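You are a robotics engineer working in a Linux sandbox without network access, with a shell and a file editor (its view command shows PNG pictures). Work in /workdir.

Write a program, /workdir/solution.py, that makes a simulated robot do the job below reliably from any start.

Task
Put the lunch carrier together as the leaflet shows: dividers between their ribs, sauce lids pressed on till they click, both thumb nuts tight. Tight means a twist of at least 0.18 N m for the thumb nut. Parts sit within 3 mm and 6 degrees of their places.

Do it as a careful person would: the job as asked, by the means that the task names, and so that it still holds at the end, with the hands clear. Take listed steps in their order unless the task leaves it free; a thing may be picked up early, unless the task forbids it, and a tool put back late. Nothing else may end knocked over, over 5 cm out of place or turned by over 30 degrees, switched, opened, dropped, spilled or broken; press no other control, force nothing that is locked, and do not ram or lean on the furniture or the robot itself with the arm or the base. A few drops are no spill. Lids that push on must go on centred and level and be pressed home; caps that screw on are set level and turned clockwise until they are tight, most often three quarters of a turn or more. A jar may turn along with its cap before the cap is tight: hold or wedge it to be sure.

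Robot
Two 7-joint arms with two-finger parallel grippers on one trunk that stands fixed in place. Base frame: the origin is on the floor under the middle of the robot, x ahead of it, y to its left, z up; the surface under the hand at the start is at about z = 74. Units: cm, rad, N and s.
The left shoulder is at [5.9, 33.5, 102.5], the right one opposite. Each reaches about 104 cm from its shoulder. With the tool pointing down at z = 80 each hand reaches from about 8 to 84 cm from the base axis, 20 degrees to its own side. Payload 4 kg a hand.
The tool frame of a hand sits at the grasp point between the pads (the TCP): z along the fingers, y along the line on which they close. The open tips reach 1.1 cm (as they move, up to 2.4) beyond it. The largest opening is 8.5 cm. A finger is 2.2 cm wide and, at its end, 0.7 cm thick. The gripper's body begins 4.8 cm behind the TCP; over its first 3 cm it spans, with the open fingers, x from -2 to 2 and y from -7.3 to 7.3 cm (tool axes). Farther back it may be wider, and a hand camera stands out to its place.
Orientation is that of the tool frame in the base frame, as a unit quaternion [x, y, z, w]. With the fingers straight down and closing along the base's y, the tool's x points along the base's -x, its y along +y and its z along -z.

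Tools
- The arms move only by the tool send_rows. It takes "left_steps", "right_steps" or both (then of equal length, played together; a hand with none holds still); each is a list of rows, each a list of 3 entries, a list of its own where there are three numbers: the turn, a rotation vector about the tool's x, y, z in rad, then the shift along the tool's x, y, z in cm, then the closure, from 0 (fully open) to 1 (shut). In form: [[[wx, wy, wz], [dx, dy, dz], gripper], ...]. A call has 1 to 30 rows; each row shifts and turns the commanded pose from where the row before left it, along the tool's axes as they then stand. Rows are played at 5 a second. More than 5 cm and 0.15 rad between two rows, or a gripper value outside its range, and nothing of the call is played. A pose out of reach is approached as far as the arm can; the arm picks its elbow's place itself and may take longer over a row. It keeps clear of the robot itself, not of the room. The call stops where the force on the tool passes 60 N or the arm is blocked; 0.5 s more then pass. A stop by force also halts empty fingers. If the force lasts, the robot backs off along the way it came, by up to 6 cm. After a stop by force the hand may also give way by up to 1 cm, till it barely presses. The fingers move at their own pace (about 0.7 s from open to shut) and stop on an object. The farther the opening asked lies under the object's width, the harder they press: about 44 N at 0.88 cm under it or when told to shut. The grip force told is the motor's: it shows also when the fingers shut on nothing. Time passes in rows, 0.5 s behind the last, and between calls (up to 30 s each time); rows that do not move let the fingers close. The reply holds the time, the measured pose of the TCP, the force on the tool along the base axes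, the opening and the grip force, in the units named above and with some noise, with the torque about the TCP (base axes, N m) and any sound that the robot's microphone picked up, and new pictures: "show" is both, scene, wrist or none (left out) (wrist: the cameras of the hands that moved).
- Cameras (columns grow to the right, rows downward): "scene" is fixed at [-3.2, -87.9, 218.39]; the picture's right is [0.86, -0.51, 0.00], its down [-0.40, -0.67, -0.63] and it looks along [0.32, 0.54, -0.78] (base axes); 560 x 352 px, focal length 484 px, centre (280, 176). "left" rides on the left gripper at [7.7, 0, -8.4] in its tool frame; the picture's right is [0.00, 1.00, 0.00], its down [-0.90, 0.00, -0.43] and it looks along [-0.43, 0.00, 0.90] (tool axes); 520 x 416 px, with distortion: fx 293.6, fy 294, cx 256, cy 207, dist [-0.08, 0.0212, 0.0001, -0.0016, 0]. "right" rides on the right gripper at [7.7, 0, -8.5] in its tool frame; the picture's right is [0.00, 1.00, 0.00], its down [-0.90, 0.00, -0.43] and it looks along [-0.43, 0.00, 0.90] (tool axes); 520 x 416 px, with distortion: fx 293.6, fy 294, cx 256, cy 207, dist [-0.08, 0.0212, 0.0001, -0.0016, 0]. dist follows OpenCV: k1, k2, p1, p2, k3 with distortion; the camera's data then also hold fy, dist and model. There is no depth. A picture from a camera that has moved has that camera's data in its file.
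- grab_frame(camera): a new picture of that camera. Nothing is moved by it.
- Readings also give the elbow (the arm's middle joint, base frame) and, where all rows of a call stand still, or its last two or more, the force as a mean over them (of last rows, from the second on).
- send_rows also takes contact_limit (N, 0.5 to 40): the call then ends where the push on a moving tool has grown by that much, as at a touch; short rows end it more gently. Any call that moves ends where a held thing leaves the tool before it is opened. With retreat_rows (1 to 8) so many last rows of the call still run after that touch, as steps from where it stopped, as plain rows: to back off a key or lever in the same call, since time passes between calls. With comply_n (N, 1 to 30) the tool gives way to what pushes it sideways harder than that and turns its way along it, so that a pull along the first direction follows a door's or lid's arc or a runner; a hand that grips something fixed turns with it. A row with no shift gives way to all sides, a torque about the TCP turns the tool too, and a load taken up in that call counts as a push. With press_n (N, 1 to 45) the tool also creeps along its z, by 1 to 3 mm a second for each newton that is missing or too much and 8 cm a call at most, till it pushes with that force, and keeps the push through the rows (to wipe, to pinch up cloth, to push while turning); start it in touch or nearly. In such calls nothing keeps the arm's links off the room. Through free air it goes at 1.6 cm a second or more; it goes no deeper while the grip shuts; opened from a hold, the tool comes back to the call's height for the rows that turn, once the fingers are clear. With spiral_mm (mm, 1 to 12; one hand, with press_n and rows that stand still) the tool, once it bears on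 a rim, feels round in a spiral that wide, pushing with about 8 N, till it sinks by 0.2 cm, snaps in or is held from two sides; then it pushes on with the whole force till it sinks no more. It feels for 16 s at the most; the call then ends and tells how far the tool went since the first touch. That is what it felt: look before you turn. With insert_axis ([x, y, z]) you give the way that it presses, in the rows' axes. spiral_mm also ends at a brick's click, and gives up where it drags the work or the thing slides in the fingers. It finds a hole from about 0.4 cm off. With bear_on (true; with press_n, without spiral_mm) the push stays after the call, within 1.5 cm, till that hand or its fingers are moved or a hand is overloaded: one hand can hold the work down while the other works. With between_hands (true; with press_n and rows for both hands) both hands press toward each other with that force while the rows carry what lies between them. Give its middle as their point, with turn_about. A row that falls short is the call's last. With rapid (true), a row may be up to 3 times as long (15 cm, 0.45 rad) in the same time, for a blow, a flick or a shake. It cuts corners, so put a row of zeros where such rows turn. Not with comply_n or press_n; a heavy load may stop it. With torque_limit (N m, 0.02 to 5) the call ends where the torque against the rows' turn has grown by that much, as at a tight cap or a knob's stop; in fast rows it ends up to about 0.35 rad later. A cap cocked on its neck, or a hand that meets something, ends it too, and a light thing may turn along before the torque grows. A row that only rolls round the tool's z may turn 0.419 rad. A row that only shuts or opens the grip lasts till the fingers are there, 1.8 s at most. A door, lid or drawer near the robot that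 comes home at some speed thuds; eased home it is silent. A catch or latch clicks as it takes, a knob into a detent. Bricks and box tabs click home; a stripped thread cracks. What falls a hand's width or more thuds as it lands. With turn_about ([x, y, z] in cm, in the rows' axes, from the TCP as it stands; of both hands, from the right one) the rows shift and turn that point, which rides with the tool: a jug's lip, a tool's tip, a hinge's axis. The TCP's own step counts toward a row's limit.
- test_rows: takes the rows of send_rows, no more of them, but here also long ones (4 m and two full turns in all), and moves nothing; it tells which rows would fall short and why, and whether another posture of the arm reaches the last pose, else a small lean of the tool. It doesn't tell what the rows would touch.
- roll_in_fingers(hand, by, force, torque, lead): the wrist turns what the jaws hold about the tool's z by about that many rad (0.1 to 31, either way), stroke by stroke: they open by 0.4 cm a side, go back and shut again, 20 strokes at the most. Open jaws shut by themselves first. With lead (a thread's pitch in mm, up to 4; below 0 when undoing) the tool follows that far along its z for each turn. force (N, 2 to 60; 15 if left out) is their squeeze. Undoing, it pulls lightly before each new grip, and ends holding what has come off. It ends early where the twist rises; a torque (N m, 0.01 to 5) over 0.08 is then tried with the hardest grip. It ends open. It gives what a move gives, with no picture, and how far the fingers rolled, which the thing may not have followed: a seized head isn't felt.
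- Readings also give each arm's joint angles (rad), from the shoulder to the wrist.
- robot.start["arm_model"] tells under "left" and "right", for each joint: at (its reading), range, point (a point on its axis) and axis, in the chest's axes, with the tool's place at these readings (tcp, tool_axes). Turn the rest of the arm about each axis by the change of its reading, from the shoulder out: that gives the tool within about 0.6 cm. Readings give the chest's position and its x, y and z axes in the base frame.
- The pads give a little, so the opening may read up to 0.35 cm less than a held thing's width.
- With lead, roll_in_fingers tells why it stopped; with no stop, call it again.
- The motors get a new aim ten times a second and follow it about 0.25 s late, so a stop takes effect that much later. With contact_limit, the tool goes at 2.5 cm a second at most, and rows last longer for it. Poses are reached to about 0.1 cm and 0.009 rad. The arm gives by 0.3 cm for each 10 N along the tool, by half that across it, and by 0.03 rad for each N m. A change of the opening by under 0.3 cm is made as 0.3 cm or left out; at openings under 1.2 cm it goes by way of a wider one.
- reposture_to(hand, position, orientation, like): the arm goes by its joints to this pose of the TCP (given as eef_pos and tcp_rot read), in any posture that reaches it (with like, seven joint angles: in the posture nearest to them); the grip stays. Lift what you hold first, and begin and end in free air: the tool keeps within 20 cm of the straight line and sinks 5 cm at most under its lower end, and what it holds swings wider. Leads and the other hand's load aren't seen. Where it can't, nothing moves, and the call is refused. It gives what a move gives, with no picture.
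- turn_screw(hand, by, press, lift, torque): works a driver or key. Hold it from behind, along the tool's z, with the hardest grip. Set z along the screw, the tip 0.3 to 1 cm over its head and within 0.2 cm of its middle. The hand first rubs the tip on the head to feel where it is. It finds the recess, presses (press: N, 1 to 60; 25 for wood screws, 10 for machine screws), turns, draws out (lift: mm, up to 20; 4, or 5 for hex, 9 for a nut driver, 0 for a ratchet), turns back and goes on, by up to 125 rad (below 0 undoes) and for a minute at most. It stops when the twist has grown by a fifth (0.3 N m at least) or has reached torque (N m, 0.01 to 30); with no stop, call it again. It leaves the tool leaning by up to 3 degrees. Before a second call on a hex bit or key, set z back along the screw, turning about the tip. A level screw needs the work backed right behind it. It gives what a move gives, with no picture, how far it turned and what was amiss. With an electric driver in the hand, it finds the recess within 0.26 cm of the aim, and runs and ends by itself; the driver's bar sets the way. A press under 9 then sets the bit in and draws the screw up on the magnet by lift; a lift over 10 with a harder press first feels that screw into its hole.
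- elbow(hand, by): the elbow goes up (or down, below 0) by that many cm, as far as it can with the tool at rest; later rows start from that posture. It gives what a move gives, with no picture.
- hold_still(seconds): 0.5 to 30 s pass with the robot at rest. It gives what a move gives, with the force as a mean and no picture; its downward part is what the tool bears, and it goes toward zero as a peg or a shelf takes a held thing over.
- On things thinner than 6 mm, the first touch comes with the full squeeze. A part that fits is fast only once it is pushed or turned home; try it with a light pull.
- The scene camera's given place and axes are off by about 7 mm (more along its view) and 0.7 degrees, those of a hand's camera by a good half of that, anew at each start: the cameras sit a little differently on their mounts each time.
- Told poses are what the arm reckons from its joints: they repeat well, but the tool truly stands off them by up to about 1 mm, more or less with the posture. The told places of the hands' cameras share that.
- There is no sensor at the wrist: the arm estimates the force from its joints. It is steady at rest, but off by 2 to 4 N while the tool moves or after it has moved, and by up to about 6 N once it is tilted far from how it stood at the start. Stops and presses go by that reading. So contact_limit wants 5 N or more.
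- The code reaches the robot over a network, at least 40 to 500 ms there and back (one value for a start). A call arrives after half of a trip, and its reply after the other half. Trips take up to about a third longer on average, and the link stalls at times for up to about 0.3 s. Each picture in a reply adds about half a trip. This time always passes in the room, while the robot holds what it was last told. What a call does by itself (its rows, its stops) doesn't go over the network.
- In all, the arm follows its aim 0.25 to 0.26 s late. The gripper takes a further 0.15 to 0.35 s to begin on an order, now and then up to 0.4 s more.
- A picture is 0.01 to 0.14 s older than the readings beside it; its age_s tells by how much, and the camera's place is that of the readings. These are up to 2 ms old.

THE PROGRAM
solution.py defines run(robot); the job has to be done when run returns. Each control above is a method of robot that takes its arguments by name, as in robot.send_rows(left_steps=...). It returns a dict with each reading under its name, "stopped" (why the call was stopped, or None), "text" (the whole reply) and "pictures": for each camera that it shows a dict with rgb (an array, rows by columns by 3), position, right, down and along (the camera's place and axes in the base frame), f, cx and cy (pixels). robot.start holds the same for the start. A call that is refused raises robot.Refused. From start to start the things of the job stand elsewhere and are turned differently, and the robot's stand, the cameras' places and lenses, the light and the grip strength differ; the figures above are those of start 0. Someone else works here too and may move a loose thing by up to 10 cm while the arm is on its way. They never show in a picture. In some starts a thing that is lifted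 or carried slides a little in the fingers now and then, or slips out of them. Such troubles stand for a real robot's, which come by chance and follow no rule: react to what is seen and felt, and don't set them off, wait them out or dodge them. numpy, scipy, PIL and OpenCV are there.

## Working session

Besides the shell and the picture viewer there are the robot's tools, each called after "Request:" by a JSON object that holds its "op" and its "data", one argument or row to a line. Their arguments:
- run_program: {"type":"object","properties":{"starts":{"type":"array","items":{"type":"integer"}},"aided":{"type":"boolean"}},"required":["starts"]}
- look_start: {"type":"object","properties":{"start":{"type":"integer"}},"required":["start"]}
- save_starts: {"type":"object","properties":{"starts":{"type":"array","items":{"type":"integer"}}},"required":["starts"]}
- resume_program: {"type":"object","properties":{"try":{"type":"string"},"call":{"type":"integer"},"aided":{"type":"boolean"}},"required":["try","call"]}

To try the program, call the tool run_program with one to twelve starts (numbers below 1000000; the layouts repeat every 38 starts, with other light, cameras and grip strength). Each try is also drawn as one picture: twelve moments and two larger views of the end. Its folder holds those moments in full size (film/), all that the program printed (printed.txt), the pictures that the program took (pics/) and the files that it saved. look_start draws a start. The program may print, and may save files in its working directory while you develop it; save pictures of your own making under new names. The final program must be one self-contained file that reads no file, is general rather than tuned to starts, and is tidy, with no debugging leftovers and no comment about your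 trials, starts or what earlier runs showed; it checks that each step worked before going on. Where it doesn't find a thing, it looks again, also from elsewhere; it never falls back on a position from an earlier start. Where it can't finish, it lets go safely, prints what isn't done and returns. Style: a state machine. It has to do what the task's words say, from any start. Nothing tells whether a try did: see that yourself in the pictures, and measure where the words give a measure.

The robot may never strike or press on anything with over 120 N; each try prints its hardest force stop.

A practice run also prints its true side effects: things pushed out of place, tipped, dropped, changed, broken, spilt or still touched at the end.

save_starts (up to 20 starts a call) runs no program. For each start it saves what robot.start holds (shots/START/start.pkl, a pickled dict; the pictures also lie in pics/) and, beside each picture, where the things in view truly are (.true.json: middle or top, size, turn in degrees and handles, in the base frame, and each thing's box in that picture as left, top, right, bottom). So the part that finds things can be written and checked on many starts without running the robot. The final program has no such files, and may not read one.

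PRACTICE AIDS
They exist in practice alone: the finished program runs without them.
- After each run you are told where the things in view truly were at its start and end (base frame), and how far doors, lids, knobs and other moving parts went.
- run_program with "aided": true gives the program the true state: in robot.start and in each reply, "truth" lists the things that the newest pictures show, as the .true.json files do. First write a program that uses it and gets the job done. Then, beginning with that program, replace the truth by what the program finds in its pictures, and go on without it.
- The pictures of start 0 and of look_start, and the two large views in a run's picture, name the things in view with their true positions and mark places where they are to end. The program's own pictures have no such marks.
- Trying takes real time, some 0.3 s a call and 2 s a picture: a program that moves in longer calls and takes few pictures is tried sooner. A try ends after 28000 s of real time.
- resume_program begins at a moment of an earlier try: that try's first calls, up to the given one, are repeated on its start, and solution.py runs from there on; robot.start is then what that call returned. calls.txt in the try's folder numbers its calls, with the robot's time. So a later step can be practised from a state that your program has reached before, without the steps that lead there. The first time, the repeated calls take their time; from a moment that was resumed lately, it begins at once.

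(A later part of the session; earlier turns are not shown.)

```bash
cd /workdir && cat src/f_arm.py harness.py build.py exp/a.py
```

```text
# ---------------------------------------------------------------- the hand's bulk

DOWN = np.diag([-1.0, 1.0, -1.0])
FULL_GAP = 8.5


def tool_pose(position, yaw, lean=0.0):
    """A tool pointing down, its camera toward the robot at yaw 0.  A lean raises the camera."""
    return pose(position, rot(UP * yaw) @ DOWN @ rot(Y * lean))


def hand_boxes(gap):
    """Lower and upper corners of boxes in the tool frame that enclose one half (y > 0) of the hand."""
    tip, half = tip_reach(gap), gap / 2
    spans = np.array([
        (-1.1, 1.1, half, half + 0.7, tip - 3.75, tip),
        (-0.8, 0.8, half, half + 1.35, tip - 3.75, tip - 0.6),
        (-1.4, 1.4, half, half + 2.5, tip - 5.4, tip - 3.4),
        (-2.0, 2.0, half, half + 3.2, -4.8, tip - 4.9),
        (-2.0, 2.0, -1.0, max(6.4, half + 3.1), -9.0, -4.6),
        (-3.2, 3.2, -1.0, 4.3, -10.0, -7.4),
        (6.3, 9.6, -1.0, 1.2, -11.7, -8.55),
        (5.8, 6.6, -1.0, 0.5, -13.0, -10.4),
        (4.8, 5.8, -1.0, 0.5, -13.0, -10.7),
        (3.4, 4.8, -1.0, 0.5, -13.0, -11.15),
        (-5.35, -3.4, -1.0, 1.6, -12.1, -8.3),
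        (3.5, 6.9, -1.0, 4.5, -16.5, -14.15)])
    return spans[:, 0::2], spans[:, 1::2]


def box_distance(points, low, high):
    beyond = np.maximum(low - points, points - high)
    return np.linalg.norm(np.maximum(beyond, 0), axis=-1) + np.minimum(beyond.max(-1), 0)


def box_corners(low, high):
    return np.array([np.where(pick, high, low) for pick in np.ndindex(2, 2, 2)]).reshape(-1, 3)


class Obstacles:
    """The parts as clouds of small balls, the table, and the leaflet that leans behind them."""

    def __init__(self, items, table, back):
        self.balls = np.vstack([apply(T, shape.balls) for shape, T in items] + [np.zeros((0, 3))])
        self.radii = np.hstack([shape.radii for shape, _ in items] + [np.zeros(0)])
        self.table, self.back = table, back

    def clearance(self, tool, gap, load=None):
        """The least distance of the hand, and of a (shape, pose in the hand) load, from anything."""
        low, high = hand_boxes(gap)
        corners = box_corners(low, high)
        corners = apply(tool, np.vstack([corners, corners * (1, -1, 1)]))
        least = (self.back + 0.35 * (corners[:, 2] - self.table) - corners[:, 0]).min()
        least = min(least, corners[:, 2].min() - self.table + 1.0)
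        near = np.linalg.norm(self.balls[:, :2] - tool[:2, 3], axis=1) < 22
        if near.any():
            local, radii = apply(inv(tool), self.balls[near]), self.radii[near]
            folded = np.column_stack([local[:, 0], np.abs(local[:, 1]), local[:, 2]])
            radial = np.linalg.norm(local[:, :2], axis=1)
            distance = box_distance(folded[:, None], low, high).min(1)
            for radius, z in ((3.6, -10.0), (4.7, -14.2)):
                distance = np.minimum(distance, np.maximum(radial - radius, local[:, 2] - z))
            if load:
                distance = np.minimum(distance, box_distance(apply(inv(load[1]), local), *load[0].box))
            least = min(least, (distance - radii).min())
        return float(least)


# ---------------------------------------------------------------- moving an arm

class Arm:
    """One arm: its latest readings, where it can go, and straight moves made of rows."""
    STRETCH, WRIST = 73.0, 31.0

    def __init__(self, robot, name):
        self.robot, self.name, self.side = robot, name, 1 if name == "left" else -1
        chest = pose(robot.start["chest position"], np.transpose(robot.start["chest axes"]))
        self.shoulder = apply(chest, (5.9, 33.5 * self.side, 0.0))
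        self.camera = Camera(robot.start["pictures"][name])
        self.closure = 0.0
        self.read(robot.start)

    def read(self, reply):
        self.reply, self.stopped = reply, reply.get("stopped")
        turn = Rotation.from_quat(reply[self.name + "_tcp_rot"]).as_matrix()
        self.tool = pose(reply[self.name + "_eef_pos"], turn)
        self.gap = max(0.0, reply[self.name + "_finger_gap"])
        self.force = np.array(reply[self.name + "_wrist_force"])
        self.torque = np.array(reply[self.name + "_ft_torque"])

    def span(self, T):
        """From the shoulder to the wrist."""
        return T[:3, 3] - self.WRIST * T[:3, 2] - self.shoulder

    def azimuth(self, T):
        span = self.span(T)
        return math.atan2(span[1], span[0])

    def attitude(self, T):
        """The tool's swing away from straight down, and its yaw as the last joint counts it."""
        axis = np.cross(-UP, T[:3, 2])
        swing = unit(axis) * math.atan2(np.linalg.norm(axis), -T[2, 2])
        middle = self.azimuth(T) + self.side * 165 * DEG
        return swing, middle + wrap(yaw_of(rot(-swing) @ T[:3, :3] @ DOWN) - middle)

    def reaches(self, T, spare=0.0):
        span, wound = self.span(T), self.side * (self.attitude(T)[1] - self.azimuth(T))
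        length = np.linalg.norm(span)
        if not (30 < length < self.STRETCH - spare and 8 * DEG < wound < 320 * DEG):
            return False
        bend = math.acos((length ** 2 + 31.4 ** 2 - 42.1 ** 2) / (2 * 31.4 * length))
        rise = math.asin(span[2] / length) - 0.8 * bend
        forearm = heading(self.azimuth(T)) * math.cos(rise) + UP * math.sin(rise)
        return forearm @ T[:3, 2] > math.cos(112 * DEG)

    def drawn_in(self, T):
        """T, brought toward the shoulder at the same height if it lies too far out."""
        span = self.span(T)
        excess = np.linalg.norm(span[:2]) - math.sqrt(max((self.STRETCH - 0.3) ** 2 - span[2] ** 2, 400))
        return moved(T, -heading(self.azimuth(T)) * max(excess, 0.0))

    def between(self, A, B, shares):
        """Poses on the way from A to B that keep the last joint inside its range."""
        (swing_a, yaw_a), (swing_b, yaw_b) = self.attitude(A), self.attitude(B)
        return [pose(A[:3, 3] + s * (B - A)[:3, 3],
                     rot(swing_a + s * (swing_b - swing_a)) @ rot(UP * (yaw_a + s * (yaw_b - yaw_a))) @ DOWN)
                for s in shares]

    def effort(self, A, B, shift, turn):
        """How many steps of the given size lead from A to B."""
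        (swing_a, yaw_a), (swing_b, yaw_b) = self.attitude(A), self.attitude(B)
        angle = math.hypot(np.linalg.norm(swing_b - swing_a), yaw_b - yaw_a)
        return max(np.linalg.norm((B - A)[:3, 3]) / shift, angle / turn)

    def rows(self, targets, pace):
        """Rows from the present pose through the targets, easing in and out of each."""
        rows, start = [], self.tool
        for target in targets:
            effort = self.effort(start, target, pace, 0.125)
            steps = np.ones(max(1, math.ceil(effort)))
            if effort * pace > 3:
                steps = np.hstack([0.25, 0.6, steps[1:], 0.6, 0.25])
            poses = [start] + self.between(start, target, np.cumsum(steps) / steps.sum())
            for A, B in zip(poses, poses[1:]):
                step = inv(A) @ B
                rows.append([rotvec(step).tolist(), step[:3, 3].tolist(), self.closure])
            start = target
        return rows

    def rest(self, count=1):
        return [[[0.0] * 3, [0.0] * 3, self.closure]] * count

    def send(self, rows, show=None, **options):
        """Plays the rows.  True if nothing stopped them."""
        for first in range(0, len(rows), 30):
            if show and first + 30 >= len(rows):
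                options["show"] = show
            self.read(self.robot.send_rows(**{self.name + "_steps": rows[first:first + 30]}, **options))
            if self.stopped:
                break
        return not self.stopped

    def move(self, *targets, pace=4.5, **options):
        return self.send(self.rows(targets, pace), **options)

    def settle(self, target, tolerance=0.03, tries=6):
        """Corrects what friction in the joints leaves over."""
        for _ in range(tries):
            if apart(self.tool, target) < tolerance and np.linalg.norm(rotvec(inv(self.tool) @ target)) < 0.006:
                break
            self.move(moved(target, 0.25 * (self.tool - target)[:3, 3] * (apart(self.tool, target) < 0.3)))

    def set_gap(self, gap):
        self.closure = float(np.clip(1 - gap / FULL_GAP, 0, 1))

    def grip(self, gap):
        self.set_gap(gap)
        self.send(self.rest(2))

    def look(self):
        """A picture from where the hand stands."""
        self.send(self.rest(), show="wrist")
        view = view_of(self.camera, self.reply["pictures"][self.name], self.tool[:3, 3], self.gap)
        self.tool = view.tool
        record(self, view)  #dbg
        return view


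# ================= dev harness
import pickle as _pk, os as _os, time as _tm, traceback as _tb
np.set_printoptions(precision=2, suppress=True, linewidth=200)
DEV = {}
_S = dict(calls=0, views=[], log=None, shown=0, live=False, truths=[])
KIND = {'lunch carrier frame': 'frame', 'enamel pot': 'pot', 'steel pot lid': 'lid', 'pot divider': 'divider', 'sauce cup': 'cup', 'sauce lid': 'cap', 'handle bar': 'bar', 'thumb nut': 'nut'}
def kind_of(n):
    for k, v in KIND.items():
        if n.endswith(k): return v
def true_parts(T):
    return [(kind_of(t['name']), level(t['centre'][0], t['centre'][1], t['foot_top_z'][0], t['yaw'] * DEG), t['name']) for t in T if kind_of(t['name'])]
def desc(T): return f'{T[0,3]:.2f},{T[1,3]:.2f},{T[2,3]:.2f} yaw {yaw_of(T)/DEG:.1f} tilt {tilt_of(T)/DEG:.1f}'
def log(*a):
    if not _S['live']:
        if DEV.get('echo'): print(*a)
        return
    with open('log.txt', 'a') as f: print(f"[{_S['calls']}]", *[round(x, 2) if isinstance(x, float) else x for x in a], file=f)
def record(arm, view):
    view.call = _S['calls']
    if _S['live']:
        with open('views.pk', 'ab') as f: _pk.dump(dict(call=_S['calls'], hand=arm.name, tool=view.tool, gap=view.gap, mount=arm.camera.mount, truth=arm.reply.get('truth')), f)
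def show(views, shape, T, others=(), tag=''):
    if _S['live']:
        with open('fits.pk', 'ab') as f:
            nm = {id(s): k for k, s in SHAPES.items()}
            _pk.dump(dict(call=_S['calls'], views=[(v.call, [(nm[id(s)], P) for s, P in v.load]) for v in views], kind=nm[id(shape)], T=T, others=[(nm[id(s)], P) for s, P in others], tag=tag), f)
class _P(_pk.Pickler):
    def persistent_id(s, o):
        if isinstance(o, _Robot): return 'robot'
        if isinstance(o, Shape): return 'S' + [k for k, v in SHAPES.items() if v is o][0]
        if isinstance(o, type) and o.__name__ in globals() and globals()[o.__name__] is o and o.__module__ == __name__: return 'C' + o.__name__
        if isinstance(o, dict) and 'pictures' in o: return 'reply'
        if isinstance(o, View): return 'none'
class _U(_pk.Unpickler):
    def persistent_load(s, i):
        if i == 'none': return None
        return s.robot if i == 'robot' else s.robot.start if i == 'reply' else SHAPES[i[1:]] if i[0] == 'S' else globals()[i[1:]]
def checkpoint(job, tag, **extra):
    if _S['live']:
        with open(f"ck_{_S['calls']}.pk", 'wb') as f: _P(f).dump((job, extra))
        log('CHECKPOINT', tag)
def restore(robot, path):
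    u = _U(open(path, 'rb')); u.robot = robot
    job, extra = u.load()
    _S['calls'] = int(path.split('_')[-1][:-3])
    return job, extra
class _Robot:
    def __init__(s, r): s._r = r; s.start = r.start; s.Refused = r.Refused
    def __getattr__(s, n):
        f = getattr(s._r, n)
        def call(*a, **k):
            r = f(*a, **k); _S['calls'] += 1
            if r.get('stopped') and 'as much as was asked' not in r['stopped']: log('   STOP', n, r['stopped'])
            for key in r:
                if not (key.startswith(('left_', 'right_', 'chest')) or key in ('stopped', 'text', 'time_s', 'pictures', 'truth')) and not key.startswith('stopped'): log('   KEY', key[:200], str(r[key])[:200])
            return r
        return call
_final_run = globals().get('run')
def run(robot):
    _S['live'] = True
    robot = _Robot(robot); t0 = _tm.time()
    try:
        if 'script' in DEV:
            g = dict(globals()); exec(open('/workdir/exp/' + DEV['script'] + '.py').read(), g); g['main'](robot)
        else: _final_run(robot)
    except Exception:
        log(_tb.format_exc()); print(_tb.format_exc()[-600:])
    log('END real', _tm.time() - t0, 'cpu', _tm.process_time())
"""build.py            -> lib.py (with #dbg lines, plus harness)
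   build.py dev [k=v]  -> also solution.py = dev build
   build.py final      -> solution.py without #dbg lines and harness"""
import glob,sys,re
src=''.join(open(f).read() for f in sorted(glob.glob('/workdir/src/*.py')))
dev=src+open('/workdir/harness.py').read()
open('/workdir/lib.py','w').write(dev)
if 'dev' in sys.argv:
    extra=''.join(f'\nDEV[{a.split("=")[0]!r}]={a.split("=",1)[1]!r}' for a in sys.argv if '=' in a)
    open('/workdir/solution.py','w').write(dev+extra+'\n')
if 'final' in sys.argv:
    open('/workdir/solution.py','w').write(''.join(l for l in src.splitlines(True) if not l.rstrip().endswith('#dbg')))
def divider_seats(pot):
    out=[Seat(pot,level(z=POT_FLOOR),RIB_TOP-POT_FLOOR)]
    for roll in (-4.5,4.5):
        out.append(Seat(pot,level(z=RIB_TOP-.2)@pose(matrix=rot(X*roll*DEG))@level(z=-1.4),1.6,3.0,loose=True))
    return out
def main(robot):
    job=Job(robot); L,R=job.arms['left'],job.arms['right']
    job.survey(); checkpoint(job,'surveyed')
    frame=job.get('frame')
    y=max(max(p.T[1,3] for p in job.parts if p.kind=='lid')+16.5,0)
    goal=level(53,y,74,-45*DEG)
    job.shift(frame,goal,L if job.plan(L,frame,[Seat(Part('frame',goal),np.eye(4),0)]) else R); checkpoint(job,'frame')
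    frame.built=True; z=FRAME_FLOOR
    for colour in ('blue','white','red'):
        pot=job.mount(job.get('pot',colour),[Seat(frame,level(z=z),ROD_TOP-z-EAR_TOP+0.2)],L); checkpoint(job,colour)
        if colour=='red': break
        job.mount(job.get('divider'),divider_seats(pot),R); checkpoint(job,'div')
        lid=job.mount(job.get('lid'),[Seat(pot,level(z=POT_TOP-1.35),1.4)],R); checkpoint(job,'lid')
        z=lid.T[2,3]+LID_TOP-frame.T[2,3]
    cups={}
    for colour,x in (('yellow',-RING_X),('orange',RING_X)):
        cups[colour]=job.mount(job.get('cup',colour),[Seat(pot,level(x,0,POT_FLOOR),0.5)],L); checkpoint(job,'cup')
    for colour in cups:
        job.mount(job.get('cap',colour),[Seat(cups[colour],level(z=CUP_TOP-.5),0.6)],L); checkpoint(job,'cap')
```

```bash
cd /workdir && cat src/g_job.py
```

```text
# ---------------------------------------------------------------- the job (prototype)

class Setback(Exception):
    pass


class Part:
    def __init__(self, kind, T, colour=None):
        self.kind, self.T, self.colour, self.shape = kind, T, colour, SHAPES[kind]
        self.built = False

    def __str__(self):
        return f"{self.colour} {self.kind}" if self.colour else self.kind


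class Seat:
    """Where a part is to be let go, relative to a base part.  It first meets it `entry` cm higher."""

    def __init__(self, base, offset, entry, cost=0.0, loose=False, upright=True):
        self.base, self.offset, self.entry, self.cost, self.loose, self.upright = base, offset, entry, cost, loose, upright

    def goal(self):
        T = self.base.T
        if self.upright:
            height = self.offset[2, 3] + self.entry
            T = level(*apply(T, UP * height) - UP * height, yaw_of(T))
        return T @ self.offset


ROUND = ("lid", "cup", "cap", "nut")
# kind: width, opening before, opening asked, finger tips in the part's frame
GRIPS = dict(
    pot=(0.35, 2.6, 0.0, [(0, 5.15, 3.5, 0), (0, 5.15, 3.5, math.pi)]),
    lid=(1.95, 3.8, 0.0, [(0, 0, 0.5, 0)]),
    divider=(0.29, 1.8, 0.0, [(-1.5, 0, 1.4, 0), (-1.5, 0, 1.8, 0), (-1.5, 0, 2.2, 0)]),
    cup=(3.96, 5.6, 3.5, [(0.4, 0, 1.2, 0)]),
    cap=(4.19, 5.8, 3.7, [(0.4, 0, 0.4, 0)]),
    bar=(1.52, 3.6, 0.0, [(0, 0, 2.9, 0)]),
    nut=(2.52, 4.4, 0.0, [(0, 0, 0.5, 0)]),
    frame=(0.74, 3.0, 0.0, [(ROD_X, 0, 17.0, math.pi / 2), (ROD_X, 0, 17.0, -math.pi / 2)]))


def turns(kind):
    return [level(yaw=a) for a in np.arange(0, 360, 15 if kind in ROUND else 180) * DEG]


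def grasps(kind):
    width, _, _, tips = GRIPS[kind]
    for lean in (0, -5, 5, -10, 10, -15, 15, -22, 22):
        for k, (x, y, z, yaw) in enumerate(tips):
            yield tool_pose((x, y, z), yaw, lean * DEG) @ level(z=-tip_reach(width)), abs(lean) / 4 + 0.3 * k


class Job:
    def __init__(self, robot):
        self.robot = robot
        self.arms = {name: Arm(robot, name) for name in HANDS}
        self.parts, self.table, self.back = [], 74.0, 85.0

    def items(self, *without):
        return [(p.shape, p.T) for p in self.parts if p not in without]

    def near_items(self, part, *without):
        return [(p.shape, p.T) for p in self.parts if p is not part and p not in without and apart(p.T, part.T) < 22]

    def obstacles(self, *without):
        return Obstacles(self.items(*without), self.table, self.back)

    def parking(self, arm):
        return tool_pose((40, 46 * arm.side, 104), arm.side * 60 * DEG)

    def travel(self, arm, target, part=None, held=None):
        other = self.arms["left" if arm.name == "right" else "right"]
        if apart(other.tool, self.parking(other)) > 3:
            self.route(other, self.parking(other))
        self.route(arm, target, part, held)

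    def route(self, arm, target, part=None, held=None):
        obstacles = self.obstacles(part)
        load = (part.shape, held) if part else None
        hang = 2.5 if not part else max(2.5, apply(held, box_corners(*part.shape.box))[:, 2].max())
        short = apart(arm.tool, target) < 9 and arm.effort(arm.tool, target, 100, 0.5) < 1
        lowest = max(arm.tool[2, 3], target[2, 3], 0 if short else self.table + 7.5 + hang)
        for height in np.arange(lowest, 125, 1.0):
            A, B = (arm.drawn_in(raised(T, height - T[2, 3])) for T in (arm.tool, target))
            count = math.ceil(arm.effort(A, B, 1.5, 0.15)) + 1
            way = arm.between(A, B, np.linspace(0, 1, count + 1))
            if min(obstacles.clearance(T, arm.gap, load) for T in way) > 1.2:
                break
        stops = [T for T, end in ((A, arm.tool), (B, target)) if np.linalg.norm((T - end)[:3, 3]) > 0.3]
        if not arm.move(*stops, target):
            raise Setback(f"{arm.name} arm stopped on its way: {arm.stopped}")

    def survey(self):
        truth = self.robot.start["truth"]  #dbg
        self.parts = [Part(k, T, n.split()[0] if k in ("pot", "cup", "cap") else None) for k, T, n in true_parts(truth)]  #dbg
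        self.back = max(p.T[0, 3] for p in self.parts if p.kind == "lid") + 8
        for arm in self.arms.values():
            views = [view_of(arm.camera, self.robot.start["pictures"][arm.name], arm.tool[:3, 3], arm.gap)]
            record(arm, views[0])  #dbg
            middle = 10 + 27 * arm.side
            for x, y, yaw, lean in ((60, 8, 35, -3), (62, 2, 105, 3), (61, 4, 200, 12), (64, -3, 280, 3), (60, -18, 300, 0)):
                arm.move(arm.drawn_in(tool_pose((x, middle + y * arm.side, 101), arm.side * yaw * DEG, lean * DEG)))
                views.append(arm.look())
            arm.move(self.parking(arm))
            fingers = finger_view(views)
            support = calibrate_on_fingers(fingers)
            log(arm.name, "fingers", support, arm.camera.mount[:3, 3] - MOUNT[:3, 3])  #dbg
            mine = [p for p in self.parts if abs(p.T[1, 3] - middle) < 33]
            for p in mine:
                p.T = Fit(views, p.shape, p.T, (1, 1, 0.3, 0.1), self.near_items(p), widths=(6, 4, 3, 2, 1.5)).T
            calibrate_on_parts(fingers, views, [(p.shape, p.T) for p in mine])
            log("mount", arm.camera.mount[:3, 3] - MOUNT[:3, 3], rotvec(arm.camera.mount @ inv(MOUNT)) / DEG)  #dbg
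            for p in mine:
                fit = Fit(views, p.shape, p.T, (1, 1, 0.1, 0.1), self.near_items(p))
                p.T = fit.T
                log(p, desc(p.T), round(fit.support(), 2))  #dbg

    def room(self, arm, obstacles, T, grasp, gap, rise):
        """The least clearance of the hand while it holds a part on its way down to T; None if out of reach."""
        if not (arm.reaches(T @ grasp) and arm.reaches(T @ level(z=rise) @ grasp)):
            return None
        return min(obstacles.clearance(T @ level(z=h) @ grasp, gap) for h in (0, 0.7, 1.5, 3, 5, 7.5, 10, 13))

    def best_end(self, arm, obstacles, kind, seats, grasp, gap, start):
        best = None
        for seat in seats:
            for turn in turns(kind):
                T = seat.goal() @ turn
                room = self.room(arm, obstacles, T, grasp, gap, seat.entry + 1)
                if room is not None and room > 0.1:
                    cost = seat.cost + 0.3 * arm.effort(start, T @ grasp, 100, 1.0) + 0.5 / min(room, 2.0)
                    if best is None or cost < best[0]:
                        best = cost, T @ grasp, turn, seat
        return best

    def plan(self, arm, part, seats):
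        width, opening, _, _ = GRIPS[part.kind]
        obstacles, best = self.obstacles(part), None
        for grasp, cost in grasps(part.kind):
            if best and cost > best[0]:
                continue
            pick = self.best_end(arm, obstacles, part.kind, [Seat(part, np.eye(4), 1.0, upright=False)], grasp, opening, arm.tool)
            drop = pick and self.best_end(arm, obstacles, part.kind, seats, grasp, width + 0.4, pick[1])
            if drop and (best is None or cost + pick[0] + drop[0] < best[0]):
                best = cost + pick[0] + drop[0], pick[2] @ grasp
        return best

    def refit(self, part, views, reach, spread, without=(), groups=None):
        others = self.near_items(part, *without)
        starts = [part.T] if part.kind in ROUND else [moved(part.T, turn=UP * a * DEG) for a in np.arange(-3, 3.1, 1.5) * reach]
        T = search(views, part.shape, starts, grid((reach, reach, 0), reach / 8), 1.5, others, groups)
        fit = Fit(views, part.shape, T, spread, others, groups, prior=part.T)
        log("  refit", part, desc(fit.T), "moved", (fit.T - part.T)[:3, 3], "sup", round(fit.support(), 2), len(fit.trust), fit.doubt[:3])  #dbg
        show(views, part.shape, fit.T, others)  #dbg
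        part.T = fit.T
        return fit

    def in_hand(self, arm, part, view, held):
        part.T = view.tool @ held
        others, shape = self.near_items(part), part.shape
        spread = (0.2, 0.2, 0.03, 0.03)
        fit = Fit([view], shape, part.T, spread, others)
        spins = np.arange(-15, 15.1, 1.5) if part.kind == "pot" else [0]
        starts = [view.tool @ level(z=1.5) @ pose(matrix=rot(Y * pitch * DEG)) @ level(z=-1.5) @ held @ level(yaw=spin * DEG)
                  for pitch in (-6, -3, 0, 3, 6) for spin in spins]
        shifts = grid((0.2 if part.kind == "pot" else 1.2, 0.1, 1.0), 0.1) @ view.tool[:3, :3].T
        slid = Fit([view], shape, search([view], shape, starts, shifts, 2.0, others), spread, others)
        log("    sup", fit.support(), slid.support())  #dbg
        if slid.support() > fit.support() + 0.04:
            fit = slid
        change = inv(view.tool) @ fit.T
        log("  held", part, (change - held)[:3, 3], rotvec(change @ inv(held)) / DEG, "sup", round(fit.support(), 2), len(fit.trust), fit.doubt[:3], arm.gap)  #dbg
        show([view], part.shape, fit.T, others)  #dbg
        part.T = fit.T
        view.load = [(part.shape, fit.T)]
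        return inv(view.tool) @ fit.T

    def pick(self, arm, part, grasp):
        width, opening, squeeze, _ = GRIPS[part.kind]
        tool = part.T @ grasp
        rise = 5 if part.kind == "frame" else 9
        self.travel(arm, arm.drawn_in(raised(tool, rise + 2) @ level(y=4)))
        if arm.gap < 8:
            arm.grip(FULL_GAP)
        views = [arm.look()]
        arm.move(arm.drawn_in(raised(tool, rise - 1)))
        views.append(arm.look())
        self.refit(part, views, 1.0, (1, 0.3, 0.03, 0.1))
        if tilt_of(part.T) < 3 * DEG:
            part.T = level(*part.T[:3, 3], yaw_of(part.T))
        tool = part.T @ grasp
        arm.set_gap(opening)
        arm.move(tool @ level(z=-4))
        arm.settle(tool @ level(z=-4), 0.1)
        arm.move(tool, pace=1.0, contact_limit=8)
        log("  at grasp", (arm.tool - tool)[:3, 3], arm.stopped)  #dbg
        arm.grip(squeeze)
        log("  gap", arm.gap, arm.force, arm.reply[arm.name + "_grasp_force"])  #dbg
        held = inv(arm.tool) @ part.T
        held[1, 3] = inv(grasp)[1, 3]
        arm.move(arm.drawn_in(raised(arm.tool, 1.0 if part.kind == "frame" else 4)), pace=2)
        return self.in_hand(arm, part, arm.look(), held)

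    def sight(self, arm, part, held, base, hover, groups):
        """A second pose near the hover, with the same turn, that shows the base best."""
        obstacles, others, best = self.obstacles(part), self.near_items(base, part), None

        def knowledge(tool):
            spot = Viewpoint(arm.camera, tool, arm.gap, [(part.shape, tool @ held)])
            J = Trace(spot, base.shape, base.T, others, groups).motion((hover @ held)[:3, 3])
            return J.T @ J

        known = knowledge(hover) + np.diag([1, 1, 100, 1e4, 1e4, 10])
        for x, y, z in itertools.product((-6, -3, 0, 3, 6), (-8, -4, 0, 4, 8), (2, 5)):
            tool = raised(hover, z) @ level(x, y)
            if arm.reaches(tool) and obstacles.clearance(tool, arm.gap, (part.shape, held)) > 1.2:
                doubt = np.diag(np.linalg.inv(known + knowledge(tool)))
                cost = (doubt[0] + doubt[1] + 0.3 * doubt[2] + (base.kind not in ROUND) * 40 * doubt[5]) * (1 + math.hypot(x, y) / 30)
                if best is None or cost < best[0]:
                    best = cost, tool
        return best[1]

    def align(self, arm, part, held, seats):
        """Brings the held part right over its seat.  Returns the part's pose in the hand and its goal."""
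        width = GRIPS[part.kind][0]
        _, _, turn, seat = self.best_end(arm, self.obstacles(part), part.kind, seats, inv(held), width + 0.4, arm.tool)
        base = seat.base
        hover = seat.goal() @ turn @ level(z=seat.entry + 0.8) @ inv(held)
        self.travel(arm, self.sight(arm, part, held, base, hover, None), part, held)
        views = [arm.look()]
        held = self.in_hand(arm, part, views[0], held)
        self.refit(base, views, 0.8, (1, 0.15, 0.006, 0.1), (part,))
        hover = seat.goal() @ turn @ level(z=seat.entry + 0.8) @ inv(held)
        arm.move(raised(hover, max(0, arm.tool[2, 3] - hover[2, 3])), hover, pace=2.5)
        views.append(arm.look())
        held = self.in_hand(arm, part, views[1], held)
        self.refit(base, views, 0.3, (1, 0.15, 0.006, 0.1), (part,))
        return held, seat.goal() @ turn, seat

    def lower(self, arm, held, goal, seat):
        def at(height):
            return goal @ level(z=height) @ inv(held)
        arm.settle(at(seat.entry + 0.3))
        log("  settled", (arm.tool - at(0))[:3, 3], rotvec(arm.tool @ inv(at(0))) / DEG, arm.force)  #dbg
        arm.move(at(max(seat.entry - 1.0, 0.4)), pace=0.4, contact_limit=6)
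        log("  entered", (arm.tool - at(0))[:3, 3], arm.force)  #dbg
        if arm.stopped:
            return False
        arm.move(at(0 if seat.loose else -0.4), pace=0.6, contact_limit=7)
        log("  seated", (arm.tool - at(0))[:3, 3], arm.force)  #dbg
        return True

    def release(self, arm, part, held, extra):
        part.T = arm.tool @ held
        arm.grip(arm.gap + extra)
        arm.move(arm.drawn_in(part.T @ level(z=6) @ inv(held)), pace=2)

    def mount(self, part, seats, arm):
        log("==", part, arm.name, arm.reply["time_s"])  #dbg
        plan = self.plan(arm, part, seats)
        log("  plan", plan[0], desc(plan[1] @ pose(matrix=DOWN)))  #dbg
        held = self.pick(arm, part, plan[1])
        checkpoint(self, f"held {part}", held=held, part=part, seats=seats)  #dbg
        for attempt in range(3):
            held, goal, seat = self.align(arm, part, held, seats)
            if self.lower(arm, held, goal, seat):
                break
            arm.move(raised(arm.tool, 1.5))
        else:
            raise Setback("no entry")
        self.release(arm, part, held, 0.8 if part.kind not in ("cup", "cap") else 0.6)
        part.built = True
        if part.kind == "divider":
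            part.T = seats[0].goal()
        if part.kind != "pot" and self.obstacles().clearance(arm.tool, FULL_GAP) > 0.3:
            arm.grip(FULL_GAP)
        self.refit(part, [arm.look()], 0.5, (0.5, 0.5, 0.03, 0.1))
        log("  rel", desc(inv(seats[0].goal()) @ part.T))  #dbg
        return part

    def shift(self, part, goal, arm):
        log("== shift", part, arm.name, arm.reply["time_s"])  #dbg
        seats = [Seat(Part(part.kind, goal), np.eye(4), 0)]
        plan = self.plan(arm, part, seats)
        log("  plan", plan[0], desc(plan[1] @ pose(matrix=DOWN)))  #dbg
        held = self.pick(arm, part, plan[1])
        end = self.best_end(arm, self.obstacles(part), part.kind, seats, inv(held), 3, arm.tool)
        if part.kind == "frame":
            arm.move(raised(end[1], 1), pace=2.5)
        else:
            self.travel(arm, raised(end[1], 2), part, held)
        arm.move(raised(end[1], -1.2), pace=0.4, contact_limit=6)
        log("  seated", (arm.tool - end[1])[:3, 3], arm.force)  #dbg
        self.release(arm, part, held, 2)
        arm.grip(FULL_GAP)
        self.refit(part, [arm.look()], 0.5, (0.5, 0.5, 0.03, 0.1))

    def get(self, kind, colour=None):
        return min((p for p in self.parts if p.kind == kind and p.colour == colour and not p.built), key=lambda p: p.T[0, 3])
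```

```bash
cd /workdir && ls runs/ runs/010_start10 | head -80; cat runs/010_start10/log.txt | cut -c1-220
```

```text
runs/:
002_start1
004_start0
005_start0
006_start0
007_start0
008_start38
008_start39
008_start40
009_start0
009_start10
010_start0
010_start10
010_start14

runs/010_start10:
calls.txt
ck_24.pk
ck_40.pk
ck_49.pk
ck_64.pk
ck_74.pk
ck_89.pk
ck_98.pk
film
film.png
fits.pk
log.txt
pics
printed.txt
solution.py
views.pk
[1]    KEY left joints allow a turn about the tool's z of [0.873, -6.283]
[2]    KEY left joints allow a turn about the tool's z of [0.873, -6.283]
[3]    KEY left joints allow a turn about the tool's z of [1.92, -4.887]
[4]    KEY left joints allow a turn about the tool's z of [1.92, -4.887]
[5]    KEY left joints allow a turn about the tool's z of [4.014, -3.491]
[6]    KEY left joints allow a turn about the tool's z of [4.014, -3.491]
[7]    KEY left joints allow a turn about the tool's z of [5.061, -1.745]
[8]    KEY left joints allow a turn about the tool's z of [5.061, -1.745]
[9]    KEY left joints allow a turn about the tool's z of [5.76, -1.047]
[10]    KEY left joints allow a turn about the tool's z of [5.76, -1.047]
[11]    KEY left joints allow a turn about the tool's z of [1.571, -4.887]
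[12]    KEY left joints allow a turn about the tool's z of [0.698, -5.585]
[12] left fingers 0.76 [-0.31  0.1   0.61]
[12] mount [-0.31  0.06  0.62] [-0.07 -0.   -0.22]
[12] frame 70.30,9.05,73.86 yaw -127.7 tilt 0.6 0.63
[12] blue pot 71.00,29.47,74.78 yaw -45.1 tilt 0.2 0.73
[12] white pot 52.10,47.50,74.76 yaw 70.1 tilt 0.3 0.69
[12] red pot 71.02,44.17,74.76 yaw -45.1 tilt 0.3 0.67
[12] yellow cup 58.17,32.96,74.68 yaw -90.0 tilt 0.7 0.64
[12] orange cup 58.17,25.73,74.68 yaw -90.0 tilt 1.1 0.64
[12] yellow cap 50.66,25.78,74.70 yaw -180.0 tilt 1.7 0.66
[12] orange cap 50.67,32.93,74.63 yaw -180.0 tilt 3.6 0.67
[13]    KEY right joints allow a turn about the tool's z of [5.585, -1.222]
[14]    KEY right joints allow a turn about the tool's z of [5.585, -1.222]
[15]    KEY right joints allow a turn about the tool's z of [4.363, -2.443]
[16]    KEY right joints allow a turn about the tool's z of [4.363, -2.443]
[17]    KEY right joints allow a turn about the tool's z of [3.142, -4.363]
[18]    KEY right joints allow a turn about the tool's z of [3.142, -4.363]
[19]    KEY right joints allow a turn about the tool's z of [1.047, -5.411]
[20]    KEY right joints allow a turn about the tool's z of [1.047, -5.411]
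[21]    KEY right joints allow a turn about the tool's z of [0.524, -5.934]
[22]    KEY right joints allow a turn about the tool's z of [0.524, -5.934]
[23]    KEY right joints allow a turn about the tool's z of [4.538, -2.618]
[24]    KEY right joints allow a turn about the tool's z of [5.585, -0.698]
[24] right fingers 0.77 [ 0.1  -0.07 -0.3 ]
[24] mount [ 0.05 -0.06 -0.33] [ 0.13  0.3  -0.05]
[24] frame 70.41,9.00,73.93 yaw -127.4 tilt 0.1 0.75
[24] lid 72.81,-10.61,74.71 yaw -90.0 tilt 0.8 0.68
[24] divider 62.28,-25.11,74.71 yaw -90.1 tilt 0.2 0.6
[24] lid 72.81,-25.14,74.72 yaw -90.0 tilt 0.5 0.69
[24] divider 56.78,-25.12,74.72 yaw -90.0 tilt 0.3 0.57
[24] lid 59.00,-10.60,74.69 yaw -90.0 tilt 0.9 0.68
[24] bar 49.02,-12.09,74.76 yaw -90.0 tilt 0.6 0.54
[24] nut 51.67,-25.35,74.66 yaw 138.9 tilt 6.5 0.57
[24] nut 49.84,-32.23,74.71 yaw -134.3 tilt 11.8 0.55
[24] CHECKPOINT surveyed
[24] == shift frame left 30.9
[24]   plan 1.66 6.60,0.00,19.48 yaw -90.0 tilt 0.0
[25]    KEY left joints allow a turn about the tool's z of [2.967, -3.316]
[26]    KEY left joints allow a turn about the tool's z of [2.967, -3.316]
[27]    KEY left joints allow a turn about the tool's z of [2.967, -3.316]
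[28]    KEY left joints allow a turn about the tool's z of [2.967, -3.316]
[28]   refit frame 70.31,9.08,73.99 yaw -127.4 tilt 0.0 moved [-0.09  0.08  0.06] sup 0.79 370 [0.02 0.02 0.05]
[29]    KEY left joints allow a turn about the tool's z of [2.967, -3.316]
[30]    KEY left joints allow a turn about the tool's z of [2.967, -3.316]
[31]    KEY left joints allow a turn about the tool's z of [2.967, -3.491]
[31]   at grasp [-0.01  0.04  0.02] None
[32]    KEY left joints allow a turn about the tool's z of [2.967, -3.491]
[32]   gap 0.79 [2.7 1.  0.2] 42.8
[33]    KEY left joints allow a turn about the tool's z of [2.967, -3.491]
[34]    KEY left joints allow a turn about the tool's z of [2.967, -3.491]
[34]     sup 0.75 0.72
[34]   held frame [0.04 0.35 0.09] [-0.87  0.14  0.05] sup 0.75 160 [0.02 0.03 0.06] 0.79
[35]    KEY left joints allow a turn about the tool's z of [4.712, -2.094]
[36]    KEY left joints allow a turn about the tool's z of [4.712, -2.094]
[36]   seated [0.06 0.04 1.26] [ 2.2  3.5 -1.9]
[37]    KEY left joints allow a turn about the tool's z of [4.712, -2.094]
[38]    KEY left joints allow a turn about the tool's z of [4.538, -2.094]
[39]    KEY left joints allow a turn about the tool's z of [4.538, -2.094]
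[40]    KEY left joints allow a turn about the tool's z of [4.538, -2.094]
[40]   refit frame 53.30,6.31,75.16 yaw -43.6 tilt 0.3 moved [ 0.09  0.3  -0.08] sup 0.15 210 [0.09 0.07 0.14]
[40] CHECKPOINT frame
[40] == blue pot left 95.2
[40]   plan 1.31 -0.00,-5.15,5.97 yaw 180.0 tilt 0.0
[41]    KEY left joints allow a turn about the tool's z of [2.793, -4.189]
[42]    KEY left joints allow a turn about the tool's z of [2.793, -4.189]
[43]    KEY left joints allow a turn about the tool's z of [2.618, -4.189]
[44]    KEY left joints allow a turn about the tool's z of [2.618, -4.189]
[44]   refit blue pot 71.01,29.47,74.80 yaw -45.2 tilt 0.2 moved [0.02 0.01 0.02] sup 0.68 413 [0.02 0.03 0.03]
[45]    KEY left joints allow a turn about the tool's z of [2.793, -4.189]
[46]    KEY left joints allow a turn about the tool's z of [2.793, -4.189]
[46]   at grasp [0.04 0.06 0.02] None
[47]    KEY left joints allow a turn about the tool's z of [2.793, -4.189]
[47]   gap 0.43 [ 2.3  2.1 -1.5] 40.3
[48]    KEY left joints allow a turn about the tool's z of [2.793, -4.189]
[49]    KEY left joints allow a turn about the tool's z of [2.793, -4.189]
[49]     sup 0.61 0.6
[49]   held blue pot [-0.02  0.05 -0.01] [0.11 0.15 0.2 ] sup 0.61 90 [0.05 0.03 0.05] 0.43
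[49] CHECKPOINT held blue pot
[50]    KEY left joints allow a turn about the tool's z of [3.316, -4.014]
[51]    KEY left joints allow a turn about the tool's z of [3.316, -4.014]
[51]     sup 0.69 0.69
[51]   held blue pot [-0.02 -0.01  0.02] [-0.1  -0.32 -0.12] sup 0.69 90 [0.04 0.03 0.04] 0.43
[51]   refit frame 53.78,6.88,75.16 yaw -44.3 tilt 0.1 moved [ 0.47  0.58 -0.  ] sup 0.15 163 [0.09 0.09 0.14]
[52]    KEY left joints allow a turn about the tool's z of [3.491, -3.84]
[53]    KEY left joints allow a turn about the tool's z of [3.491, -3.84]
[53]     sup 0.72 0.72
[53]   held blue pot [-0.01  0.   -0.  ] [-0.04 -0.11 -0.05] sup 0.72 90 [0.04 0.03 0.04] 0.43
[53]   refit frame 53.77,6.74,75.16 yaw -44.3 tilt 0.1 moved [-0.   -0.14  0.  ] sup 0.23 254 [0.06 0.06 0.13]
[54]    KEY left joints allow a turn about the tool's z of [3.491, -3.84]
[55]    KEY left joints allow a turn about the tool's z of [3.491, -3.84]
[56]    KEY left joints allow a turn about the tool's z of [3.491, -3.84]
[57]    KEY left joints allow a turn about the tool's z of [3.491, -3.84]
[58]    KEY left joints allow a turn about the tool's z of [3.491, -3.84]
[59]    KEY left joints allow a turn about the tool's z of [3.491, -3.84]
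[59]   settled [-0.01  0.04 14.83] [-0.02  0.06 -0.21] [ 0.6  0.3 -0.9]
[60]    KEY left joints allow a turn about the tool's z of [3.491, -3.84]
[60]   entered [ 0.03 -0.07 13.41] [ 0.6  2.1 -2.2]
[61]    KEY left joints allow a turn about the tool's z of [3.665, -4.014]
[61]   seated [ 0.06 -0.13 -0.47] [1.  1.1 0.9]
[62]    KEY left joints allow a turn about the tool's z of [3.665, -4.014]
[63]    KEY left joints allow a turn about the tool's z of [3.665, -4.014]
[64]    KEY left joints allow a turn about the tool's z of [3.665, -4.014]
[64]   refit blue pot 53.68,6.67,74.52 yaw -44.4 tilt 0.3 moved [-0.13  0.05 -0.61] sup 0.61 149 [0.04 0.04 0.04]
[64]   rel 0.01,-0.12,-1.09 yaw -0.1 tilt 0.3
[64] CHECKPOINT blue
[64] == divider right 63.5
[64]   plan 6.3 -1.50,0.00,4.67 yaw 0.0 tilt 0.0
[65]    KEY left joints allow a turn about the tool's z of [0.698, -5.585]
[66]    KEY right joints allow a turn about the tool's z of [5.061, -2.269]
[67]    KEY right joints allow a turn about the tool's z of [5.061, -2.269]
[68]    KEY right joints allow a turn about the tool's z of [5.236, -2.443]
[69]    KEY right joints allow a turn about the tool's z of [5.236, -2.443]
[69]   refit divider 56.73,-25.15,74.63 yaw -90.1 tilt 0.6 moved [-0.05 -0.03 -0.09] sup 0.67 158 [0.02 0.07 0.1 ]
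[70]    KEY right joints allow a turn about the tool's z of [5.236, -2.443]
[71]    KEY right joints allow a turn about the tool's z of [5.236, -2.443]
[71]   at grasp [ 0.04 -0.01  0.01] None
[72]    KEY right joints allow a turn about the tool's z of [5.236, -2.443]
[72]   gap 0.29 [ 0.1 -0.3 -0.2] 37.4
[73]    KEY right joints allow a turn about the tool's z of [5.236, -2.443]
[74]    KEY right joints allow a turn about the tool's z of [5.236, -2.443]
[74]     sup 0.68 0.62
[74]   held divider [0. 0. 0.] [-0.02 -0.03  0.05] sup 0.68 26 [0.09 0.18 0.2 ] 0.29
[74] CHECKPOINT held divider
[75]    KEY right joints allow a turn about the tool's z of [4.887, -1.571]
[76]    KEY right joints allow a turn about the tool's z of [4.887, -1.571]
[76]     sup 0.66 0.74
[76]   held divider [-0.47  0.   -0.01] [ 0.02 -5.62 -0.12] sup 0.74 24 [0.12 0.11 0.19] 0.29
[76]   refit blue pot 53.79,6.60,74.49 yaw -44.4 tilt 0.3 moved [ 0.11 -0.07 -0.03] sup 0.44 197 [0.02 0.03 0.03]
[77]    KEY right joints allow a turn about the tool's z of [5.236, -1.92]
[78]    KEY right joints allow a turn about the tool's z of [5.236, -1.92]
[78]     sup 0.64 0.58
[78]   held divider [-0.03  0.01 -0.02] [-0.07  0.38  0.02] sup 0.64 24 [0.12 0.12 0.19] 0.29
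[78]   refit blue pot 53.76,6.68,74.57 yaw -44.3 tilt 0.2 moved [-0.03  0.08  0.08] sup 0.42 277 [0.02 0.03 0.03]
[79]    KEY right joints allow a turn about the tool's z of [5.236, -1.92]
[80]    KEY right joints allow a turn about the tool's z of [5.236, -1.92]
[81]    KEY right joints allow a turn about the tool's z of [5.236, -1.92]
[82]    KEY right joints allow a turn about the tool's z of [5.236, -1.92]
[83]    KEY right joints allow a turn about the tool's z of [5.236, -1.92]
[83]   settled [-0.08 -0.1   1.91] [ 0.29 -0.11 -0.  ] [-2.1 -0.3  0.1]
[84]    KEY right joints allow a turn about the tool's z of [5.236, -1.92]
[84]   entered [-0.09  0.04  0.73] [-1.6  0.5  3.4]
[85]    KEY right joints allow a turn about the tool's z of [5.236, -1.92]
[85]   seated [-0.01  0.09  0.11] [-3.3  0.5  3.8]
[86]    KEY right joints allow a turn about the tool's z of [5.236, -1.92]
[87]    KEY right joints allow a turn about the tool's z of [5.236, -1.92]
[88]    KEY right joints allow a turn about the tool's z of [5.236, -1.92]
[89]    KEY right joints allow a turn about the tool's z of [5.236, -1.92]
[89]   refit divider 54.02,6.66,75.06 yaw -44.4 tilt 2.8 moved [ 0.26 -0.03  0.19] sup 0.62 62 [0.24 0.19 0.4 ]
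[89]   rel 0.21,0.16,0.19 yaw -0.2 tilt 2.8
[89] CHECKPOINT div
[89] == lid right 194.3
[89]   plan 1.06 0.00,0.00,2.96 yaw 45.0 tilt 0.0
[90]    KEY right joints allow a turn about the tool's z of [5.411, -1.571]
[91]    KEY right joints allow a turn about the tool's z of [5.411, -1.571]
[92]    KEY right joints allow a turn about the tool's z of [5.585, -1.745]
[93]    KEY right joints allow a turn about the tool's z of [5.585, -1.745]
[93]   refit lid 58.98,-10.60,74.76 yaw -90.0 tilt 0.1 moved [-0.01  0.    0.07] sup 0.67 272 [0.02 0.02 0.05]
[94]    KEY right joints allow a turn about the tool's z of [5.585, -1.745]
[95]    KEY right joints allow a turn about the tool's z of [5.585, -1.745]
[95]   at grasp [-0.07 -0.02  0.02] None
[96]    KEY right joints allow a turn about the tool's z of [5.585, -1.745]
[96]   gap 2.0 [ 0.6 -0.4  0.4] 43.0
[97]    KEY right joints allow a turn about the tool's z of [5.585, -1.745]
[98]    KEY right joints allow a turn about the tool's z of [5.585, -1.745]
[98]     sup 0.55 0.55
[98]   held lid [ 0.03 -0.   -0.02] [-0.05  0.58 -0.  ] sup 0.55 74 [0.03 0.02 0.03] 2.0
[98] CHECKPOINT held lid
[99]    KEY right joints allow a turn about the tool's z of [4.887, -2.618]
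[100]    KEY right joints allow a turn about the tool's z of [4.887, -2.618]
[100]     sup 0.56 0.56
[100]   held lid [-0.01  0.01  0.01] [-0.14 -0.19  0.  ] sup 0.56 74 [0.02 0.03 0.03] 2.0
[100]   refit blue pot 53.47,7.02,74.56 yaw -44.4 tilt 0.0 moved [-0.29  0.34 -0.02] sup 0.64 174 [0.03 0.02 0.03]
[101]    KEY right joints allow a turn about the tool's z of [4.538, -2.443]
[102]    KEY right joints allow a turn about the tool's z of [4.538, -2.443]
[102]     sup 0.53 0.53
[102]   held lid [-0.01 -0.    0.01] [ 0.04  0.02 -0.  ] sup 0.53 74 [0.02 0.03 0.03] 2.0
[102]   refit blue pot 53.49,7.03,74.53 yaw -44.4 tilt 0.2 moved [ 0.03  0.   -0.03] sup 0.54 264 [0.02 0.02 0.02]
[103]    KEY right joints allow a turn about the tool's z of [4.538, -2.443]
[104]    KEY right joints allow a turn about the tool's z of [4.538, -2.443]
[105]    STOP send_rows stopped in row 1 (right hand): the arm was blocked (hand on something outside); the commanded pose is now the measured one
[105]    KEY right joints allow a turn about the tool's z of [4.538, -2.443]
[105]    KEY stops so far 1
[106]    KEY right joints allow a turn about the tool's z of [4.538, -2.443]
[106]    KEY stops so far 1
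[107]    KEY right joints allow a turn about the tool's z of [4.538, -2.443]
[107]    KEY stops so far 1
[108]    KEY right joints allow a turn about the tool's z of [4.538, -2.443]
[108]    KEY stops so far 1
[108]   settled [0.11 0.38 2.72] [ 1.79 -0.47  0.18] [-5.6  3.4 34.2]
[109]    KEY right joints allow a turn about the tool's z of [4.538, -2.443]
[109]    KEY stops so far 1
[109]   entered [0.26 0.44 2.64] [-0.8 -0.1 -0.9]
[110]    KEY right joints allow a turn about the tool's z of [4.538, -2.443]
[110]    KEY stops so far 1
[111]    KEY right joints allow a turn about the tool's z of [4.887, -2.618]
[111]    KEY stops so far 1
[112]    KEY right joints allow a turn about the tool's z of [4.887, -2.618]
[112]    KEY stops so far 1
[112]     sup 0.58 0.58
[112]   held lid [ 0.01 -0.   -0.  ] [-0.03 -0.02  0.  ] sup 0.58 74 [0.02 0.03 0.03] 2.0
[112]   refit blue pot 53.69,6.44,74.55 yaw -44.7 tilt 0.2 moved [ 0.19 -0.59  0.03] sup 0.68 167 [0.04 0.02 0.04]
[113]    KEY right joints allow a turn about the tool's z of [4.538, -2.443]
[113]    KEY stops so far 1
[114]    KEY right joints allow a turn about the tool's z of [4.538, -2.443]
[114]    KEY stops so far 1
[114]     sup 0.52 0.52
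[114]   held lid [-0.01  0.    0.01] [-0.01 -0.02  0.  ] sup 0.52 74 [0.02 0.03 0.03] 2.0
[114]   refit blue pot 53.73,6.44,74.52 yaw -44.7 tilt 0.4 moved [ 0.04 -0.   -0.04] sup 0.52 254 [0.03 0.02 0.02]
[115]    KEY right joints allow a turn about the tool's z of [4.538, -2.443]
[115]    KEY stops so far 1
[116]    KEY right joints allow a turn about the tool's z of [4.538, -2.443]
[116]    KEY stops so far 1
[117]    STOP send_rows stopped in row 1 (right hand): the arm was blocked (hand on something outside); the commanded pose is now the measured one
[117]    KEY right joints allow a turn about the tool's z of [4.712, -2.443]
[117]    KEY stops so far 2
[118]    KEY right joints allow a turn about the tool's z of [4.538, -2.443]
[118]    KEY stops so far 2
[119]    KEY right joints allow a turn about the tool's z of [4.538, -2.443]
[119]    KEY stops so far 2
[120]    KEY right joints allow a turn about the tool's z of [4.538, -2.443]
[120]    KEY stops so far 2
[120]   settled [0.21 0.35 2.69] [ 1.67 -0.46  0.  ] [-0.9  6.  31.8]
[121]    KEY right joints allow a turn about the tool's z of [4.712, -2.443]
[121]    KEY stops so far 2
[121]   entered [0.22 0.42 2.62] [ 0.4 -1.5  0.1]
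[122]    KEY right joints allow a turn about the tool's z of [4.538, -2.443]
[122]    KEY stops so far 2
[123]    KEY right joints allow a turn about the tool's z of [4.887, -2.618]
[123]    KEY stops so far 2
[124]    KEY right joints allow a turn about the tool's z of [4.887, -2.618]
[124]    KEY stops so far 2
[124]     sup 0.56 0.56
[124]   held lid [ 0.01  0.   -0.01] [-0.02 -0.    0.  ] sup 0.56 74 [0.02 0.03 0.03] 2.0
[124]   refit blue pot 53.86,5.86,74.53 yaw -45.8 tilt 0.4 moved [ 0.13 -0.58  0.01] sup 0.65 171 [0.04 0.02 0.04]
[125]    KEY right joints allow a turn about the tool's z of [4.538, -2.443]
[125]    KEY stops so far 2
[126]    KEY right joints allow a turn about the tool's z of [4.538, -2.443]
[126]    KEY stops so far 2
[126]     sup 0.53 0.53
[126]   held lid [-0.01 -0.    0.01] [ 0.09  0.05 -0.  ] sup 0.53 74 [0.02 0.03 0.03] 2.0
[126]   refit blue pot 53.86,5.86,74.53 yaw -45.7 tilt 0.3 moved [-0. -0.  0.] sup 0.51 262 [0.02 0.02 0.02]
[127]    KEY right joints allow a turn about the tool's z of [4.538, -2.443]
[127]    KEY stops so far 2
[128]    KEY right joints allow a turn about the tool's z of [4.538, -2.443]
[128]    KEY stops so far 2
[129]    STOP send_rows stopped in row 1 (right hand): the arm was blocked (hand on something outside); the commanded pose is now the measured one
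[129]    KEY right joints allow a turn about the tool's z of [4.712, -2.443]
[129]    KEY stops so far 3
[130]    KEY right joints allow a turn about the tool's z of [4.538, -2.443]
[130]    KEY stops so far 3
[131]    KEY right joints allow a turn about the tool's z of [4.538, -2.443]
[131]    KEY stops so far 3
[132]    KEY right joints allow a turn about the tool's z of [4.538, -2.443]
[132]    KEY stops so far 3
[132]   settled [0.19 0.37 2.64] [ 1.73 -0.71  0.11] [-4.9  2.7 31.7]
[133]    KEY right joints allow a turn about the tool's z of [4.712, -2.443]
[133]    KEY stops so far 3
[133]   entered [0.27 0.44 2.56] [-0.4 -1.8 -0.9]
[134]    KEY right joints allow a turn about the tool's z of [4.538, -2.443]
[134]    KEY stops so far 3
[134] Traceback (most recent call last):
  File "solution.py", line 1123, in run
    g = dict(globals()); exec(open('/workdir/exp/' + DEV['script'] + '.py').read(), g); g['main'](robot)
                                                                                        ~~~~~~~~~^^^^^^^
  File "<string>", line 18, in main
  File "solution.py", line 1028, in mount
    raise Setback("no entry")
<run_path>.Setback: no entry

[134] END real 396.18 cpu 13.22
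```

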